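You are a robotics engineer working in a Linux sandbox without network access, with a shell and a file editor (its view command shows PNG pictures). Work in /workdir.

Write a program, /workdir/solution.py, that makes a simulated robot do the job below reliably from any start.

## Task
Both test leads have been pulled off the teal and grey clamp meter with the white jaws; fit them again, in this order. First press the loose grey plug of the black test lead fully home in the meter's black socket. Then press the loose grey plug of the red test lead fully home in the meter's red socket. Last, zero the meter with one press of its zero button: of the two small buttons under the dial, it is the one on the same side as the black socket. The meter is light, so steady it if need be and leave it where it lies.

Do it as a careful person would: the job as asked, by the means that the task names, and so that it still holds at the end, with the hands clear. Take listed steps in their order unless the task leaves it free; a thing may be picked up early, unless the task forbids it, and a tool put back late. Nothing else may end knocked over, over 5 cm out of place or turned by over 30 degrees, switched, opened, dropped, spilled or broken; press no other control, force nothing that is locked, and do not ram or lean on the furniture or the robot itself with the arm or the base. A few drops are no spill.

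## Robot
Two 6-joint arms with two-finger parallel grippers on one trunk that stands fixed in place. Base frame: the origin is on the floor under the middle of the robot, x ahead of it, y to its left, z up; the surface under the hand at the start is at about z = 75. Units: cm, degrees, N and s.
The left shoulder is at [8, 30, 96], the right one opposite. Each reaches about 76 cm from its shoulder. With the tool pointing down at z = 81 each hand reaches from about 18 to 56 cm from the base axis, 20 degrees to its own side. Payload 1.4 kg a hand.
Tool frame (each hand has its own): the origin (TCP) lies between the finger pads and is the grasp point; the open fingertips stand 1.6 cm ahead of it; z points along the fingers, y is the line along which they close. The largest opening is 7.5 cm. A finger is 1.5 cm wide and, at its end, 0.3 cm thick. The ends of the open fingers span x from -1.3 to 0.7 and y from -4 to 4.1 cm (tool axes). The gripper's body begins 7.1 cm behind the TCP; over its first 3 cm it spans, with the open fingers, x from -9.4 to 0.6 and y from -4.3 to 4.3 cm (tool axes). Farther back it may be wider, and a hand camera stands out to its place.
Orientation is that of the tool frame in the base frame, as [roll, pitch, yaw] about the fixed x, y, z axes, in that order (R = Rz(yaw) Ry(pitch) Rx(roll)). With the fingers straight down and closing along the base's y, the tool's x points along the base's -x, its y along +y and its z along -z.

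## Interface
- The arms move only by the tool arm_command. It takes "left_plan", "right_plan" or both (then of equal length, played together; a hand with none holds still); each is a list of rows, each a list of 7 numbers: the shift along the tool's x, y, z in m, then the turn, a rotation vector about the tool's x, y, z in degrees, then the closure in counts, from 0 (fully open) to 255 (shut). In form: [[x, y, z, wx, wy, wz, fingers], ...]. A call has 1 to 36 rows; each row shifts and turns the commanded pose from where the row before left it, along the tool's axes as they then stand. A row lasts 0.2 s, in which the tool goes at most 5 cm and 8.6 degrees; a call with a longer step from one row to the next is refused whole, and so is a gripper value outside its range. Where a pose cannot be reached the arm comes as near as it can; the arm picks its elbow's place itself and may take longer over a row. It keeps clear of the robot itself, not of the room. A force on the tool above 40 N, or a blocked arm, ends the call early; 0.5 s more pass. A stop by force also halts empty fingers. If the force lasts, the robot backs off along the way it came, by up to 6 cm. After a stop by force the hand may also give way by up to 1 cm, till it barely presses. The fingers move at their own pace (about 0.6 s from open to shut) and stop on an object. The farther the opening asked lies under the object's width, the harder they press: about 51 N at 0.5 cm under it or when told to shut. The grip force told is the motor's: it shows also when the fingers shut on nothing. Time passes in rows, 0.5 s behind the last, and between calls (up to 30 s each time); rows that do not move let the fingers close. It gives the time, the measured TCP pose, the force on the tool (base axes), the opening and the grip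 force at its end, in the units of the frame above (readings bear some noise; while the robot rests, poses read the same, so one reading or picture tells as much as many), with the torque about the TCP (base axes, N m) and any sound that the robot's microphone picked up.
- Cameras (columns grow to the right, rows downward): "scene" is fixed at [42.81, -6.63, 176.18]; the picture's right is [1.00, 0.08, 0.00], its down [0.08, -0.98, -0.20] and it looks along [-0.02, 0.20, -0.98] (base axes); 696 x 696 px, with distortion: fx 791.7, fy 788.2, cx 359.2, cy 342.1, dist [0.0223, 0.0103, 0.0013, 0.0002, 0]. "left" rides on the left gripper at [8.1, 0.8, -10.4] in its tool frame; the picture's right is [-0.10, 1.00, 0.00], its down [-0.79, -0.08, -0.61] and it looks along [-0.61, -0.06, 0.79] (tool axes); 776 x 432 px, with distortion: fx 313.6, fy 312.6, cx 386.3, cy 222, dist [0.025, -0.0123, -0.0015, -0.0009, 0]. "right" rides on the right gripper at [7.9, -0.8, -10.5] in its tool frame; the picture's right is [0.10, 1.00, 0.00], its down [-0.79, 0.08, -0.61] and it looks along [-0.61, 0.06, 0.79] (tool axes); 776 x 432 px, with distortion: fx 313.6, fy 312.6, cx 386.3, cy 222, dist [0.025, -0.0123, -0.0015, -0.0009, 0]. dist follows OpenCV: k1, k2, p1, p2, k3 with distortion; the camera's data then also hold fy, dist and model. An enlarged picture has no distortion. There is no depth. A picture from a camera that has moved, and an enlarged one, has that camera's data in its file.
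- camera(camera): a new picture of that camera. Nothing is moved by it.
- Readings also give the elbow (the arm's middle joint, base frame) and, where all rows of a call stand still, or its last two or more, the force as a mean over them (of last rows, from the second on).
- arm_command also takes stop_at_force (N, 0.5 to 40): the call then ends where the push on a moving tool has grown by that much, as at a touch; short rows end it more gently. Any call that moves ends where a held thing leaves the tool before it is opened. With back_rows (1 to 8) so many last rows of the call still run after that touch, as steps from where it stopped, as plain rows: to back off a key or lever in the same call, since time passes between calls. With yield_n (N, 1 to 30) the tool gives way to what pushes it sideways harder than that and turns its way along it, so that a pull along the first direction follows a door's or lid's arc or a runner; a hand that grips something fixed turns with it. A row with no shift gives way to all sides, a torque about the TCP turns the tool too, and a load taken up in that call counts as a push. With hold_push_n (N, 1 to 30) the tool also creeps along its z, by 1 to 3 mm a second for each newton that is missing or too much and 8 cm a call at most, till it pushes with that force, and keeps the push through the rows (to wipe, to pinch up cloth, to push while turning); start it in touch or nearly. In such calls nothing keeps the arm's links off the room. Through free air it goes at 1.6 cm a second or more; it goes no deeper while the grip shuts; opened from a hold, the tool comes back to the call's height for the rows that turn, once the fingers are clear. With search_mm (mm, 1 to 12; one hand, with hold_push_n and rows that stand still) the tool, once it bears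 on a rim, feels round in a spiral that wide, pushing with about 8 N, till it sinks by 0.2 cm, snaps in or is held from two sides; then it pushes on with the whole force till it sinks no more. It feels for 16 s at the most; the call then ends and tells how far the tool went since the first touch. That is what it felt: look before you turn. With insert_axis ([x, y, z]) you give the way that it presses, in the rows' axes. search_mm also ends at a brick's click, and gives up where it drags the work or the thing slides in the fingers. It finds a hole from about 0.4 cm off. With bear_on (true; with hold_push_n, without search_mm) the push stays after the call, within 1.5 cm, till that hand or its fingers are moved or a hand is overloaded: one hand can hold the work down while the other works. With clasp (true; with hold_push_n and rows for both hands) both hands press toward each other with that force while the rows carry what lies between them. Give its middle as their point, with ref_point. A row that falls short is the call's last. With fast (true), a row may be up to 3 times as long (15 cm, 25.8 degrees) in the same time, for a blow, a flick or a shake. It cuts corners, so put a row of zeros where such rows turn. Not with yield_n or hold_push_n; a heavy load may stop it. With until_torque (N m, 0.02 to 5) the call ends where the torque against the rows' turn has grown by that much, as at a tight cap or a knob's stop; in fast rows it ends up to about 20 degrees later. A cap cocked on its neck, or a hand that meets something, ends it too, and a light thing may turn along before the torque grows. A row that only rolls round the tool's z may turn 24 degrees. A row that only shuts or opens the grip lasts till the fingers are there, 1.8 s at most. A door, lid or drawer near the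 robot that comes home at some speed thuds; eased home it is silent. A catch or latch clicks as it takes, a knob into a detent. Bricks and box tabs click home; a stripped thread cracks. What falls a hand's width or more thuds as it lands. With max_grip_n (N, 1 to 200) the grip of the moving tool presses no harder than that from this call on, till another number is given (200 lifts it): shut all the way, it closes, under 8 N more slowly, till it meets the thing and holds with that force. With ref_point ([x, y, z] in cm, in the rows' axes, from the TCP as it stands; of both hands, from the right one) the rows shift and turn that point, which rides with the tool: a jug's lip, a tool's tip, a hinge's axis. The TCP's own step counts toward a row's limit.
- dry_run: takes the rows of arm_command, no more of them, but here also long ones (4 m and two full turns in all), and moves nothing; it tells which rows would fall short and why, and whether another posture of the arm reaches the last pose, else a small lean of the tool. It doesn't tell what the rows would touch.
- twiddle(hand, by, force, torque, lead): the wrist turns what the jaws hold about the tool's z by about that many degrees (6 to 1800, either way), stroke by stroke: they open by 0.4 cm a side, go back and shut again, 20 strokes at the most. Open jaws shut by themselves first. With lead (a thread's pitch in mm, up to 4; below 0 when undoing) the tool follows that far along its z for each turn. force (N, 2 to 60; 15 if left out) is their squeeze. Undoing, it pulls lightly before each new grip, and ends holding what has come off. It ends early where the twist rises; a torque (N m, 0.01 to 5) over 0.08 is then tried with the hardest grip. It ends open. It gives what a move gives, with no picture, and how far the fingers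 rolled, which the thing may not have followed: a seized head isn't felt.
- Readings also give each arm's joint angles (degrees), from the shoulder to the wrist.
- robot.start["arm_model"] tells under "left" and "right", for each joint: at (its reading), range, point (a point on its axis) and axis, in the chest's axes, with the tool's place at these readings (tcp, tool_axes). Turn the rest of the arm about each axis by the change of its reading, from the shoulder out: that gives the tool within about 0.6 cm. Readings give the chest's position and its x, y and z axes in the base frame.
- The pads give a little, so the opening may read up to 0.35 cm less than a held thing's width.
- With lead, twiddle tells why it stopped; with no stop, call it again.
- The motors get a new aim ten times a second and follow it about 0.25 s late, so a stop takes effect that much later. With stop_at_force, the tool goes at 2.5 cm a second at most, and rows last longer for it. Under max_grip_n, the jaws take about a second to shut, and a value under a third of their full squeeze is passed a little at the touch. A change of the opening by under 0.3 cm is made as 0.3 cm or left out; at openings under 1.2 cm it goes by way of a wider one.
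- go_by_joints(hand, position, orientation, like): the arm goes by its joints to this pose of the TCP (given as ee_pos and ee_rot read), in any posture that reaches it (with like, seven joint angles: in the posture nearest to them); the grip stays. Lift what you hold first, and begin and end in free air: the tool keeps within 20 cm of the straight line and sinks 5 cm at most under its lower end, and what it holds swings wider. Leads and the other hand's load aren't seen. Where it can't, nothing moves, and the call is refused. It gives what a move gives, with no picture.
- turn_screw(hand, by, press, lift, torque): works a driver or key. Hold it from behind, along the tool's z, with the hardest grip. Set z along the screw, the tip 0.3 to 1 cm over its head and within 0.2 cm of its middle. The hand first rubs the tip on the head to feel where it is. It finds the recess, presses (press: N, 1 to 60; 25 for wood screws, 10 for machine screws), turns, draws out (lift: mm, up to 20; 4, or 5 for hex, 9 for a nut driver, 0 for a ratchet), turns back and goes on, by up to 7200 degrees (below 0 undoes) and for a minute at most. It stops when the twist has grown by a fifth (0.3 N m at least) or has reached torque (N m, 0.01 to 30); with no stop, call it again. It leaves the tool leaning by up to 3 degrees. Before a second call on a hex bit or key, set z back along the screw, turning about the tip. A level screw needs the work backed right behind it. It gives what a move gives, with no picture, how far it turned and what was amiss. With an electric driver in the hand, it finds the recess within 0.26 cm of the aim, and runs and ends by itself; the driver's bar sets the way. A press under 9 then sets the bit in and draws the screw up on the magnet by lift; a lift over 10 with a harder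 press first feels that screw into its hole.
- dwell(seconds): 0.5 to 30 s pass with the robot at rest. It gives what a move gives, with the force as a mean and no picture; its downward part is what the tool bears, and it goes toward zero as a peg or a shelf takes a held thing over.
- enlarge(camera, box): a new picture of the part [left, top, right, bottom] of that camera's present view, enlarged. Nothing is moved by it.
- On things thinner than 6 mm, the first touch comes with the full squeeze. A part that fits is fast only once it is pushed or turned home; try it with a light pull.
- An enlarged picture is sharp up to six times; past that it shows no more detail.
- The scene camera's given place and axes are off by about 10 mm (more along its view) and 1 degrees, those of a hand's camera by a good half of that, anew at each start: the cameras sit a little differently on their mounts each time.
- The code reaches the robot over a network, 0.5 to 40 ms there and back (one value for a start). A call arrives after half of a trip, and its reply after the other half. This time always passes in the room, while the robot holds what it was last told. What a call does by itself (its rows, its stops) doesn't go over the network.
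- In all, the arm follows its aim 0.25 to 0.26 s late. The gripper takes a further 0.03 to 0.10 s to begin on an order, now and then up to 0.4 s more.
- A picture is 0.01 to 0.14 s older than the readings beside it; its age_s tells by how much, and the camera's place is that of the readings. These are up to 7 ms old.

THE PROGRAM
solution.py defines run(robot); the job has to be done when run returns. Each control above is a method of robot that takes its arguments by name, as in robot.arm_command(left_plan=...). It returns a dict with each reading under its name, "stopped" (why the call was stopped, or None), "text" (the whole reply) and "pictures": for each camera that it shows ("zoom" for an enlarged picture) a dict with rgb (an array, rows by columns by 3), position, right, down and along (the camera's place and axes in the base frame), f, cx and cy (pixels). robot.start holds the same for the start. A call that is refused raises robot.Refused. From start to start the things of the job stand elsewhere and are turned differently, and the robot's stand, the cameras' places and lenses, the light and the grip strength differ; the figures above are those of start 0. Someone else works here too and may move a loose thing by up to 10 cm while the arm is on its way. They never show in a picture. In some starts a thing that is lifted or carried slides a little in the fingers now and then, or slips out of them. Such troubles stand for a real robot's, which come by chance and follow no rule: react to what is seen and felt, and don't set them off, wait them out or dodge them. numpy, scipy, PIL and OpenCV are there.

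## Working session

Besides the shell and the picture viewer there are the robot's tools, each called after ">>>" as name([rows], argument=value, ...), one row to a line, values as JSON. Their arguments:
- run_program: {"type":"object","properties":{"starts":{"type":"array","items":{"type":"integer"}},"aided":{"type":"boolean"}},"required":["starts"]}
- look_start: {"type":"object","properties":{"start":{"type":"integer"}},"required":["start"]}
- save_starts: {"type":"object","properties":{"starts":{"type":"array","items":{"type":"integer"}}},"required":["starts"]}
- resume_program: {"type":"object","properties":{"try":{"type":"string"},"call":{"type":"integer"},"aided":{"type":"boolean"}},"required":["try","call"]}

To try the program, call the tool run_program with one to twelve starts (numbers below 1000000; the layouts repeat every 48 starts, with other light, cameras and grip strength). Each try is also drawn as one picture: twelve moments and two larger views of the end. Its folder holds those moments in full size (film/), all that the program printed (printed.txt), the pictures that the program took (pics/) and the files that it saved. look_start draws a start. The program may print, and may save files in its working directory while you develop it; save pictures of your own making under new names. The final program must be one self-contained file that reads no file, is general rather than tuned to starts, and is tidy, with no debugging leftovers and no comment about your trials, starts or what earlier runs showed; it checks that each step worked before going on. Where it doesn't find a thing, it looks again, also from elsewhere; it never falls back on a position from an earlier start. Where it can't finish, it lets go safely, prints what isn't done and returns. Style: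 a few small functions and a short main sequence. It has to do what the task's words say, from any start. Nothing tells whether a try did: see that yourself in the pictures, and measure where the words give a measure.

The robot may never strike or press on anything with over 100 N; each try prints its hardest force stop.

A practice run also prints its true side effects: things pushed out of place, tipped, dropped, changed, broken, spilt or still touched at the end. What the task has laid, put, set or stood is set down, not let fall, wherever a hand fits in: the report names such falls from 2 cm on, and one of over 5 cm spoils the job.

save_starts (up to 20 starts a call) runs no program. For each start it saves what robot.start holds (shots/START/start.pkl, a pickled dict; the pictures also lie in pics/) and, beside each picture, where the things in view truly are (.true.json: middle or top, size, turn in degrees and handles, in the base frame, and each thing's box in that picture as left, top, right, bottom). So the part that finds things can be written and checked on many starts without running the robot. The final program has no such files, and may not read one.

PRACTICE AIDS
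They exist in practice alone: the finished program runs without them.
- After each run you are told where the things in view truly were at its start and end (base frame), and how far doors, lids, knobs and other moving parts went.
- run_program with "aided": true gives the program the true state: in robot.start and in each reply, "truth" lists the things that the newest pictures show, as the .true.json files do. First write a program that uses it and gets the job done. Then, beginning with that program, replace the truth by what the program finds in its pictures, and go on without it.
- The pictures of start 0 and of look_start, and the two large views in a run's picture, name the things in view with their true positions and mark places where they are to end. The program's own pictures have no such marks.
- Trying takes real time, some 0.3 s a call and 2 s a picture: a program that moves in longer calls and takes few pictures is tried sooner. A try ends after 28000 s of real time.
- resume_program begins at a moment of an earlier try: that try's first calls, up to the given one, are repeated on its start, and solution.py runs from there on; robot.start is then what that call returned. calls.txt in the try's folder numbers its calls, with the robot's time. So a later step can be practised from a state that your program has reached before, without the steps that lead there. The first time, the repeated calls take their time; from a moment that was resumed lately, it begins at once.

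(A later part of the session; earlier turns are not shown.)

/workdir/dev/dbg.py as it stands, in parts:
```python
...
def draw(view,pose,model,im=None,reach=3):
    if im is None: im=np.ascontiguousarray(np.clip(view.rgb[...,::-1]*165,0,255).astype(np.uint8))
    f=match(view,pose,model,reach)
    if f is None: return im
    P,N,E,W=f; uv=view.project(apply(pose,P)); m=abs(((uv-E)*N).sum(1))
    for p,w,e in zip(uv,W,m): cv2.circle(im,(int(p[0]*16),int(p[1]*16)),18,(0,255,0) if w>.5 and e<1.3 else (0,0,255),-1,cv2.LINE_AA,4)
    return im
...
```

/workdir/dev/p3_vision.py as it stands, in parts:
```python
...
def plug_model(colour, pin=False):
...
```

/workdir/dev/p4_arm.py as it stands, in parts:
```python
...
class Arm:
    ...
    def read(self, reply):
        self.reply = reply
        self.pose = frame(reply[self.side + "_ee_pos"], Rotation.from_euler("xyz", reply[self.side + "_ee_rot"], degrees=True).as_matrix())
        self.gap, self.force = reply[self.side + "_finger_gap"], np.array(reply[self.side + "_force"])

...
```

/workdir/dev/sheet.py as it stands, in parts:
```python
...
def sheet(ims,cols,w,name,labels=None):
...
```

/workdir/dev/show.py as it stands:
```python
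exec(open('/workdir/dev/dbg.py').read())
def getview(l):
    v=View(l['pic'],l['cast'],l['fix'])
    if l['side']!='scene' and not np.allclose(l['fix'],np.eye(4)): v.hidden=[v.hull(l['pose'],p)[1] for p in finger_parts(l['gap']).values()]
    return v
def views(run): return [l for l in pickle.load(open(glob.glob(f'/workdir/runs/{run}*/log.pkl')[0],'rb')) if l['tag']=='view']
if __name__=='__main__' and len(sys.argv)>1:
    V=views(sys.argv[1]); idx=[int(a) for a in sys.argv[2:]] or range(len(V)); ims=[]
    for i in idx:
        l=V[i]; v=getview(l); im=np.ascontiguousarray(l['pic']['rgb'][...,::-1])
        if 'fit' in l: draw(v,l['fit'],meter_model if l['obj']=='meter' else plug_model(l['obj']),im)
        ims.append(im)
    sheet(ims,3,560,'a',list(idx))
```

>>> run_program(starts=[4,8,9])

```text
start 4: the program ran to its end; ended at 63 s after 18 calls; force stops 0; side effects: none; picture: runs/009_start4/film.png
truly, at the start (base frame, cm): black meter plug middle [34.4, 10.6, 76.4], turned -157.0 degrees; clamp meter middle [57.5, 0.9, 76.5], turned -96.0 degrees; red meter plug middle [31.0, -2.1, 75.6], turned 41.0 degrees; meter zero button middle [51.2, 2.6, 78.1], slid to -0.0 (shut 0.0, open 0.1); needle post six middle [39.5, -35.5, 78.7], turned to 0.0 degrees (shut 0.0, open 25.0); needle post seven middle [38.1, -35.4, 78.7], turned to 0.0 degrees (shut 0.0, open 25.0); probe needle four middle [42.2, -35.4, 78.9], slid to 0.0 (shut 0.0, open 1.2); needle point three middle [44.6, -33.0, 78.8], turned to 0.2 degrees (shut 0.0, open -6.0); needle post five middle [40.9, -35.5, 78.7], turned to 0.0 degrees (shut 0.0, open 25.0); circuit board middle [43.6, -26.6, 78.6], turned 177.0 degrees; needle post four middle [42.4, -35.7,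 78.7], turned to 0.0 degrees (shut 0.0, open 25.0); probe station middle [42.8, -30.5, 76.4], turned 176.0 degrees; board holder middle [43.6, -26.6, 77.9], turned 177.0 degrees; needle point two middle [45.9, -33.2, 78.8], turned to 0.2 degrees (shut 0.0, open -6.0); needle post three middle [43.9, -35.8, 78.7], turned to 0.0 degrees (shut 0.0, open 25.0); needle point one middle [46.9, -33.2, 78.8], turned to 0.2 degrees (shut 0.0, open -6.0)
truly, at the end (base frame, cm): black meter plug middle [34.4, 10.6, 76.4], turned -157.0 degrees; clamp meter middle [57.5, 0.9, 76.5], turned -96.0 degrees; red meter plug middle [31.0, -2.1, 75.6], turned 41.0 degrees; meter zero button middle [51.2, 2.6, 78.1], slid to -0.0 (shut 0.0, open 0.1); needle post six middle [39.5, -35.5, 78.7], turned to 0.0 degrees (shut 0.0, open 25.0); needle post seven middle [38.1, -35.4, 78.7], turned to 0.0 degrees (shut 0.0, open 25.0); probe needle four middle [42.2, -35.4, 78.9], slid to 0.0 (shut 0.0, open 1.2); needle point three middle [44.6, -33.0, 78.8], turned to 0.2 degrees (shut 0.0, open -6.0); needle post five middle [40.9, -35.5, 78.7], turned to 0.0 degrees (shut 0.0, open 25.0); circuit board middle [43.6, -26.6, 78.6], turned 177.0 degrees; needle post four middle [42.4, -35.7, 78.7], turned to 0.0 degrees (shut 0.0, open 25.0); probe station middle [42.8, -30.5, 76.4], turned 176.0 degrees; board holder middle [43.6, -26.6, 77.9], turned 177.0 degrees; needle point two middle [45.9, -33.2, 78.8], turned to 0.2 degrees (shut 0.0, open -6.0); needle post three middle [43.9, -35.8, 78.7], turned to 0.0 degrees (shut 0.0, open 25.0); needle point one middle [46.9, -33.2, 78.8], turned to 0.2 degrees (shut 0.0, open -6.0)
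truly, parts that move: meter zero button slides from 0 (shut) to 1 (open) mm: -0 at the start, -0 to -0 on the way, -0 at the end; needle post six turns from 0 (shut) to 25 (open) degrees: 0 at the start, 0 to 0 on the way, 0 at the end; needle post seven turns from 0 (shut) to 25 (open) degrees: 0 at the start, 0 to 0 on the way, 0 at the end; probe needle four slides from 0 (shut) to 12 (open) mm: 0 at the start, 0 to 0 on the way, 0 at the end; needle point three turns from 0 (shut) to -6 (open) degrees: 0.2 at the start, 0.2 to 0.2 on the way, 0.2 at the end; needle post five turns from 0 (shut) to 25 (open) degrees: 0 at the start, 0 to 0 on the way, 0 at the end; needle post four turns from 0 (shut) to 25 (open) degrees: 0 at the start, 0 to 0 on the way, 0 at the end; needle point two turns from 0 (shut) to -6 (open) degrees: 0.2 at the start, 0.2 to 0.2 on the way, 0.2 at the end
touch pos [44.22 30.05 75.94] dq [-0.12  1.05  0.4  -1.14  0.11 -0.02] F [-1.7  0.   5.5] [-0.07, 0.04, -0.04] gap 0.0 []
(0, 0, -5) pos [44.11 30.04 75.94] dq [ 0.02  1.38  0.89  2.92 -0.    0.02] F [0.9 0.8 5.4] [-0.03, 0.04, -0.05] gap 0.0 []
    mean [0.86, 0.59, 4.89]
(0, 0, -10) pos [44.06 30.02 75.88] dq [ 0.05  2.58  1.81  6.08 -0.02  0.05] F [0.7 0.8 8.1] [-0.04, -0.12, -0.05] gap 0.0 []
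    mean [0.6, 0.7, 7.62]
(0, 0, -16) pos [43.83 30.17 75.77] dq [-0.18  4.07  2.96  9.32  0.01  0.02] F [-0.3 -0.8 14.2] [0.01, -0.21, 0.03] gap 0.0 []
    mean [0.64, -0.42, 13.51]
(0, 3, -16) pos [43.82 30.32 75.78] dq [0.57 4.1  2.94 9.3  3.59 1.4 ] F [-0.3 -3.1 14.2] [-0.1, -0.27, 0.06] gap 0.0 []
    mean [0.57, -2.79, 13.35]
(0, 0, -22) pos [43.47 30.   75.6 ] dq [ 0.12  5.66  3.55 13.23 -0.09  0.03] F [ 1.8  1.1 17.9] [-0.07, -0.32, -0.01] gap 0.0 []
    mean [1.34, 0.73, 18.86]
(0, 0, -4) pos [44.15 30.09 75.94] dq [-0.    1.06  0.82  2.2  -0.15  0.08] F [0.3 0.4 1.8] [0.0, -0.08, -0.02] gap 0.0 []
    mean [-0.03, 0.1, 2.33]
touch pos [44.23 29.95 76.34] dq [-0.16  1.56  0.35 -1.3   0.49 -0.21] F [-1.8  0.1  6.2] [-0.1, -0.03, 0.04] gap 0.0 []
(0, 0, -5) pos [44.2  29.92 76.35] dq [ 0.02  1.27  0.83  0.49 -0.93  0.1 ] F [0.  1.9 3.7] [-0.01, -0.02, -0.02] gap 0.0 []
    mean [0.49, 0.42, 4.1]
(0, 0, -10) pos [44.16 29.95 76.31] dq [-0.1   2.49  1.61  1.11 -1.75  0.07] F [-0.2 -0.1  9.4] [0.06, -0.06, 0.05] gap 0.0 []
    mean [-0.1, 0.1, 9.16]
(0, 0, -16) pos [44.08 29.82 76.26] dq [ 0.04  3.94  2.59  1.69 -2.82  0.26] F [-1.8  1.1 15.2] [-0.04, -0.2, 0.04] gap 0.0 []
    mean [-1.65, 1.26, 14.89]
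(0, 3, -16) pos [44.06 30.14 76.29] dq [0.68 3.94 2.71 1.95 0.49 0.85] F [ 0.  -2.1 14.4] [-0.15, -0.13, 0.04] gap 0.0 []
    mean [0.66, -1.76, 14.1]
(0, 0, -22) pos [43.99 29.85 76.24] dq [ 0.04  5.43  3.54  2.26 -4.1   0.31] F [-0.2 -0.5 20.9] [0.05, -0.21, -0.01] gap 0.0 []
    mean [0.79, 0.41, 20.29]
(0, 0, -4) pos [44.21 29.94 76.37] dq [ 0.04  1.01  0.74  0.24 -0.86  0.32] F [-1.4  0.2  2.9] [0.05, -0.1, -0.01] gap 0.0 []
    mean [-1.03, 0.43, 2.73]

start 8: the program ran to its end; ended at 62 s after 18 calls; force stops 0; side effects: none; picture: runs/009_start8/film.png
truly, at the start (base frame, cm): black meter plug middle [39.7, -10.0, 76.4], turned -50.0 degrees; clamp meter middle [56.4, -10.2, 76.5], turned -114.0 degrees; red meter plug middle [31.6, -12.1, 75.8], turned -51.0 degrees; meter zero button middle [51.0, -6.5, 78.1], slid to -0.0 (shut 0.0, open 0.1); red hook-up wire middle [46.8, -28.6, 78.2]; blue hook-up wire middle [46.3, -28.4, 77.9]; circuit board middle [43.6, -36.6, 78.6], turned 177.0 degrees; black hook-up wire middle [47.0, -28.7, 78.0]; board holder middle [43.6, -36.6, 77.9], turned 177.0 degrees; red test probe middle [38.1, -28.0, 75.6], turned -87.0 degrees; black test probe middle [41.0, -26.7, 75.6], turned -85.0 degrees; orange hook-up wire middle [47.5, -28.8, 77.7]; teal hook-up wire middle [47.8, -28.9, 77.4]; probe station middle [42.8, -40.5, 76.4], turned 176.0 degrees; needle point three middle [44.6, -43.0, 78.8], turned to 0.2 degrees (shut 0.0, open -6.0); ribbon cable middle [52.2, -27.6, 77.0], turned to 0.3 degrees (shut 0.0, open 80.0)
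truly, at the end (base frame, cm): black meter plug middle [39.7, -10.0, 76.4], turned -50.0 degrees; clamp meter middle [56.4, -10.2, 76.5], turned -114.0 degrees; red meter plug middle [31.6, -12.1, 75.8], turned -51.0 degrees; meter zero button middle [51.0, -6.5, 78.1], slid to -0.0 (shut 0.0, open 0.1); red hook-up wire middle [46.8, -28.6, 78.2]; blue hook-up wire middle [46.3, -28.4, 77.9]; circuit board middle [43.6, -36.6, 78.6], turned 177.0 degrees; black hook-up wire middle [47.0, -28.7, 78.0]; board holder middle [43.6, -36.6, 77.9], turned 177.0 degrees; red test probe middle [38.1, -28.0, 75.6], turned -87.0 degrees; black test probe middle [41.0, -26.7, 75.6], turned -85.0 degrees; orange hook-up wire middle [47.5, -28.8, 77.7]; teal hook-up wire middle [47.8, -28.9, 77.4]; probe station middle [42.8, -40.5, 76.4], turned 176.0 degrees; needle point three middle [44.6, -43.0, 78.8], turned to 0.2 degrees (shut 0.0, open -6.0); ribbon cable middle [52.2, -27.6, 77.0], turned to 0.3 degrees (shut 0.0, open 80.0)
truly, parts that move: meter zero button slides from 0 (shut) to 1 (open) mm: -0 at the start, -0 to -0 on the way, -0 at the end; needle point three turns from 0 (shut) to -6 (open) degrees: 0.2 at the start, 0.2 to 0.2 on the way, 0.2 at the end; ribbon cable turns from 0 (shut) to 80 (open) degrees: 0.3 at the start, 0.3 to 0.3 on the way, 0.3 at the end
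touch pos [44.23 30.03 76.6 ] dq [-0.02  2.35  0.51 -2.46 -0.04 -0.1 ] F [-6.2  0.6 12.4] [-0.03, 0.09, -0.02] gap 0.0 []
(0, 0, -5) pos [44.14 30.   76.63] dq [ 0.04  1.41  0.97  2.84  0.02 -0.06] F [-1.2  0.4  4.8] [0.04, -0.08, 0.02] gap 0.0 []
    mean [-0.73, -0.41, 4.75]
(0, 0, -10) pos [44.05 30.   76.52] dq [ 0.    2.57  1.79  6.18  0.08 -0.01] F [ 0.5 -1.3  8.4] [0.08, -0.04, 0.01] gap 0.0 []
    mean [0.81, -0.79, 8.05]
(0, 0, -16) pos [43.81 29.96 76.41] dq [0.07 4.13 2.73 9.82 0.03 0.04] F [ 1.1  0.7 13.8] [-0.01, -0.09, 0.01] gap 0.0 []
    mean [0.89, -0.22, 13.9]
(0, 3, -16) pos [43.83 30.17 76.41] dq [0.67 4.1  2.78 9.79 3.79 1.29] F [ 1.2 -4.2 13.3] [-0.1, -0.1, 0.04] gap 0.0 []
    mean [1.41, -3.72, 13.69]
(0, 0, -22) pos [43.46 29.99 76.2 ] dq [-0.05  5.56  3.67 13.27  0.22 -0.15] F [ 1.6 -0.3 17.9] [-0.02, -0.2, 0.02] gap 0.0 []
    mean [1.98, -0.25, 18.12]
(0, 0, -4) pos [44.1  30.03 76.64] dq [-0.14  1.23  0.7   2.19  0.31 -0.04] F [-0.5 -0.4  3.9] [0.03, -0.02, 0.01] gap 0.0 []
    mean [-0.56, -0.67, 3.83]
touch pos [44.28 30.12 76.63] dq [-0.29  1.9   0.57 -1.81  0.19 -0.35] F [-3.5  1.3  7.7] [-0.13, 0.01, 0.03] gap 0.0 []
(0, 0, -5) pos [44.25 30.17 76.65] dq [-0.11  1.31  0.8   0.55 -0.95 -0.03] F [1.7 0.2 4.7] [0.02, 0.08, -0.01] gap 0.0 []
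    mean [2.19, -0.31, 4.62]
(0, 0, -10) pos [44.19 30.16 76.59] dq [-0.17  2.59  1.42  1.36 -1.79 -0.06] F [ 1.5 -0.6  9.4] [0.01, 0.01, 0.01] gap 0.0 []
    mean [0.34, -0.16, 9.66]
(0, 0, -16) pos [44.09 30.12 76.5 ] dq [-0.17  4.03  2.28  2.12 -2.88 -0.02] F [-0.8 -0.2 14.2] [0.02, -0.12, 0.0] gap 0.0 []
    mean [-0.72, 0.08, 14.71]
(0, 3, -16) pos [44.08 30.35 76.55] dq [0.53 3.98 2.61 2.13 0.61 0.48] F [ 1.3 -2.4 15.5] [-0.12, 0.02, 0.04] gap 0.0 []
    mean [1.37, -2.57, 14.84]
(0, 0, -22) pos [43.96 30.09 76.44] dq [-0.1   5.46  3.26  2.63 -4.13  0.04] F [ 0.3 -0.7 19.4] [0.09, -0.13, 0.01] gap 0.0 []
    mean [-0.96, 0.19, 20.01]
(0, 0, -4) pos [44.25 30.27 76.65] dq [-0.26  1.07  0.61  0.5  -0.73 -0.21] F [-0.5  0.2  4.3] [0.06, -0.06, 0.02] gap 0.0 []
    mean [-0.83, -0.79, 3.94]

start 9: the program ran to its end; ended at 63 s after 18 calls; force stops 0; side effects: none; picture: runs/009_start9/film.png
truly, at the start (base frame, cm): black meter plug middle [49.1, -2.0, 76.3], turned 113.0 degrees; clamp meter middle [71.3, -4.8, 76.5], turned -77.0 degrees; red meter plug middle [37.8, -8.7, 75.7], turned -126.0 degrees; meter zero button middle [64.8, -5.2, 78.1], slid to -0.0 (shut 0.0, open 0.1); circuit board middle [48.6, -31.6, 78.6], turned 177.0 degrees; board holder middle [48.6, -31.6, 77.9], turned 177.0 degrees; needle post seven middle [43.1, -40.4, 78.7], turned to 0.0 degrees (shut 0.0, open 25.0); needle post six middle [44.5, -40.5, 78.7], turned to 0.0 degrees (shut 0.0, open 25.0); probe station middle [47.8, -35.5, 76.4], turned 176.0 degrees; red test probe middle [43.1, -23.0, 75.6], turned -87.0 degrees; needle post five middle [45.9, -40.5, 78.7], turned to 0.0 degrees (shut 0.0, open 25.0); probe needle four middle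 [47.2, -40.4, 78.9], slid to 0.0 (shut 0.0, open 1.2); needle point three middle [49.6, -38.0, 78.8], turned to 0.2 degrees (shut 0.0, open -6.0); needle post four middle [47.4, -40.7, 78.7], turned to 0.0 degrees (shut 0.0, open 25.0); black test probe middle [46.0, -21.7, 75.6], turned -85.0 degrees; needle point two middle [50.9, -38.2, 78.8], turned to 0.2 degrees (shut 0.0, open -6.0)
truly, at the end (base frame, cm): black meter plug middle [49.1, -2.0, 76.3], turned 113.0 degrees; clamp meter middle [71.3, -4.8, 76.5], turned -77.0 degrees; red meter plug middle [37.8, -8.7, 75.7], turned -126.0 degrees; meter zero button middle [64.8, -5.2, 78.1], slid to -0.0 (shut 0.0, open 0.1); circuit board middle [48.6, -31.6, 78.6], turned 177.0 degrees; board holder middle [48.6, -31.6, 77.9], turned 177.0 degrees; needle post seven middle [43.1, -40.4, 78.7], turned to 0.0 degrees (shut 0.0, open 25.0); needle post six middle [44.5, -40.5, 78.7], turned to 0.0 degrees (shut 0.0, open 25.0); probe station middle [47.8, -35.5, 76.4], turned 176.0 degrees; red test probe middle [43.1, -23.0, 75.6], turned -87.0 degrees; needle post five middle [45.9, -40.5, 78.7], turned to 0.0 degrees (shut 0.0, open 25.0); probe needle four middle [47.2, -40.4, 78.9], slid to 0.0 (shut 0.0, open 1.2); needle point three middle [49.6, -38.0, 78.8], turned to 0.2 degrees (shut 0.0, open -6.0); needle post four middle [47.4, -40.7, 78.7], turned to 0.0 degrees (shut 0.0, open 25.0); black test probe middle [46.0, -21.7, 75.6], turned -85.0 degrees; needle point two middle [50.9, -38.2, 78.8], turned to 0.2 degrees (shut 0.0, open -6.0)
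truly, parts that move: meter zero button slides from 0 (shut) to 1 (open) mm: -0 at the start, -0 to -0 on the way, -0 at the end; needle post seven turns from 0 (shut) to 25 (open) degrees: 0 at the start, 0 to 0 on the way, 0 at the end; needle post six turns from 0 (shut) to 25 (open) degrees: 0 at the start, 0 to 0 on the way, 0 at the end; needle post five turns from 0 (shut) to 25 (open) degrees: 0 at the start, 0 to 0 on the way, 0 at the end; probe needle four slides from 0 (shut) to 12 (open) mm: 0 at the start, 0 to 0 on the way, 0 at the end; needle point three turns from 0 (shut) to -6 (open) degrees: 0.2 at the start, 0.2 to 0.2 on the way, 0.2 at the end; needle post four turns from 0 (shut) to 25 (open) degrees: 0 at the start, 0 to 0 on the way, 0 at the end; needle point two turns from 0 (shut) to -6 (open) degrees: 0.2 at the start, 0.2 to 0.2 on the way, 0.2 at the end
touch pos [44.27 30.11 76.36] dq [-0.19  1.83  0.54 -1.96  0.1  -0.16] F [-4.2  0.6  8.8] [-0.09, 0.07, -0.07] gap 0.0 []
(0, 0, -5) pos [44.19 30.22 76.36] dq [-0.18  1.34  0.98  2.89  0.04 -0.07] F [0.5 0.  4.6] [0.03, -0.02, 0.0] gap 0.0 []
    mean [0.45, -0.25, 4.05]
(0, 0, -10) pos [44.09 30.25 76.28] dq [-0.23  2.57  1.78  6.18  0.07 -0.11] F [ 1.4 -0.1  8.7] [0.02, -0.04, 0.03] gap 0.0 []
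    mean [0.83, -0.14, 9.25]
(0, 0, -16) pos [43.85 30.22 76.15] dq [-0.18  4.07  2.81  9.68  0.04 -0.07] F [ 0.9  0.1 14.1] [0.05, -0.2, 0.0] gap 0.0 []
    mean [-0.24, -0.02, 14.43]
(0, 3, -16) pos [43.86 30.44 76.18] dq [0.54 4.02 3.17 9.05 3.49 1.19] F [ 0.4 -2.1 15.1] [-0.18, -0.14, 0.0] gap 0.0 []
    mean [0.07, -2.47, 15.74]
(0, 0, -22) pos [43.52 30.28 75.98] dq [-0.22  5.49  4.03 12.66  0.01 -0.37] F [ 0.6  0.  18.2] [0.02, -0.27, 0.01] gap 0.0 []
    mean [0.65, -0.2, 18.37]
(0, 0, -4) pos [44.16 30.2  76.35] dq [-0.12  1.13  0.62  2.47  0.02 -0.19] F [-2.7 -0.3  3.8] [-0.02, -0.11, -0.02] gap 0.0 []
    mean [-1.33, 0.09, 4.15]
touch pos [44.38 30.01 76.55] dq [-0.06  1.73  0.6  -1.46  0.04 -0.5 ] F [ 1.2 -0.4  6.8] [-0.11, 0.04, 0.02] gap 0.0 []
(0, 0, -5) pos [44.34 30.04 76.56] dq [-0.06  1.23  0.94  0.36 -1.02  0.17] F [-3.2  0.9  4.4] [-0.02, -0.07, 0.0] gap 0.0 []
    mean [-3.28, 0.84, 4.36]
(0, 0, -10) pos [44.26 30.03 76.51] dq [-0.12  2.58  1.47  1.27 -1.86  0.05] F [-1.5  0.6  9.1] [0.04, -0.08, 0.07] gap 0.0 []
    mean [-0.67, -0.09, 9.72]
(0, 0, -16) pos [44.18 29.95 76.44] dq [-0.06  4.02  2.39  2.02 -2.97  0.04] F [ 0.6  1.4 15.2] [0.0, -0.11, 0.03] gap 0.0 []
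    mean [0.09, 0.37, 14.63]
(0, 3, -16) pos [44.17 30.28 76.47] dq [0.5  4.12 2.35 2.54 0.49 0.59] F [ 1.6 -2.8 15.5] [-0.07, -0.03, 0.02] gap 0.0 []
    mean [2.0, -2.92, 15.1]
(0, 0, -22) pos [44.05 30.02 76.37] dq [-0.18  5.6   3.06  3.   -4.16 -0.17] F [ 0.3 -0.6 20.7] [0.09, -0.18, 0.05] gap 0.0 []
    mean [-0.46, 0.1, 20.93]
(0, 0, -4) pos [44.34 30.07 76.56] dq [-0.15  1.    0.74  0.32 -0.68 -0.14] F [-1.5 -0.3  3.4] [0.0, -0.1, 0.01] gap 0.0 []
    mean [-2.34, 0.83, 3.49]
```

```bash
cd /workdir; ls -la --time-style=full-iso runs/*/printed.txt
```

```text
-rw-r--r-- 1 agent agent 5267 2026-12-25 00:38:44.262385229 +0000 runs/004_start0/printed.txt
-rw-r--r-- 1 agent agent 2711 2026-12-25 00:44:38.774911360 +0000 runs/005_start0/printed.txt
-rw-r--r-- 1 agent agent 5607 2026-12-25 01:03:59.294317191 +0000 runs/006_start4/printed.txt
-rw-r--r-- 1 agent agent 1732 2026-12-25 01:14:08.850289816 +0000 runs/007_start23/printed.txt
-rw-r--r-- 1 agent agent 7321 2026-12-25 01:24:06.458262978 +0000 runs/008_start4/printed.txt
-rw-r--r-- 1 agent agent 2090 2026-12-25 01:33:30.370237653 +0000 runs/009_start4/printed.txt
-rw-r--r-- 1 agent agent 2096 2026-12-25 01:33:30.450237650 +0000 runs/009_start8/printed.txt
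-rw-r--r-- 1 agent agent 2096 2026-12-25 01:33:32.214237571 +0000 runs/009_start9/printed.txt
```

```bash
cd /workdir && cp dev/p3_vision.py dev/old_p3_vision.py && python3 - <<'E'
import sys; sys.argv=sys.argv[:1]
exec(open('dev/show.py').read())
V=views('008'); print([(i,l.get('obj')) for i,l in enumerate(V)])
ims=[]
for i in (3,4,5,9,15,len(V)-1):
    l=V[i]; v=getview(l); im=np.ascontiguousarray((np.clip(v.rgb[...,::-1]/1.5,0,1)**0.6*255).astype(np.uint8))
    draw(v,l['fit'],meter_model if l['obj']=='meter' else plug_model(l['obj']),im); ims.append(im)
sheet(ims,2,700,'a')
E
```

```text
[(0, None), (1, 'black'), (2, 'black'), (3, 'black'), (4, 'black'), (5, 'black'), (6, 'meter'), (7, 'meter'), (8, 'meter'), (9, 'meter'), (10, 'meter'), (11, 'meter'), (12, 'meter'), (13, 'meter'), (14, 'meter'), (15, 'meter'), (16, 'meter'), (17, 'meter'), (18, 'meter'), (19, 'meter'), (20, 'meter'), (21, 'meter'), (22, 'meter'), (23, 'black'), (24, 'black'), (25, 'meter')]
```

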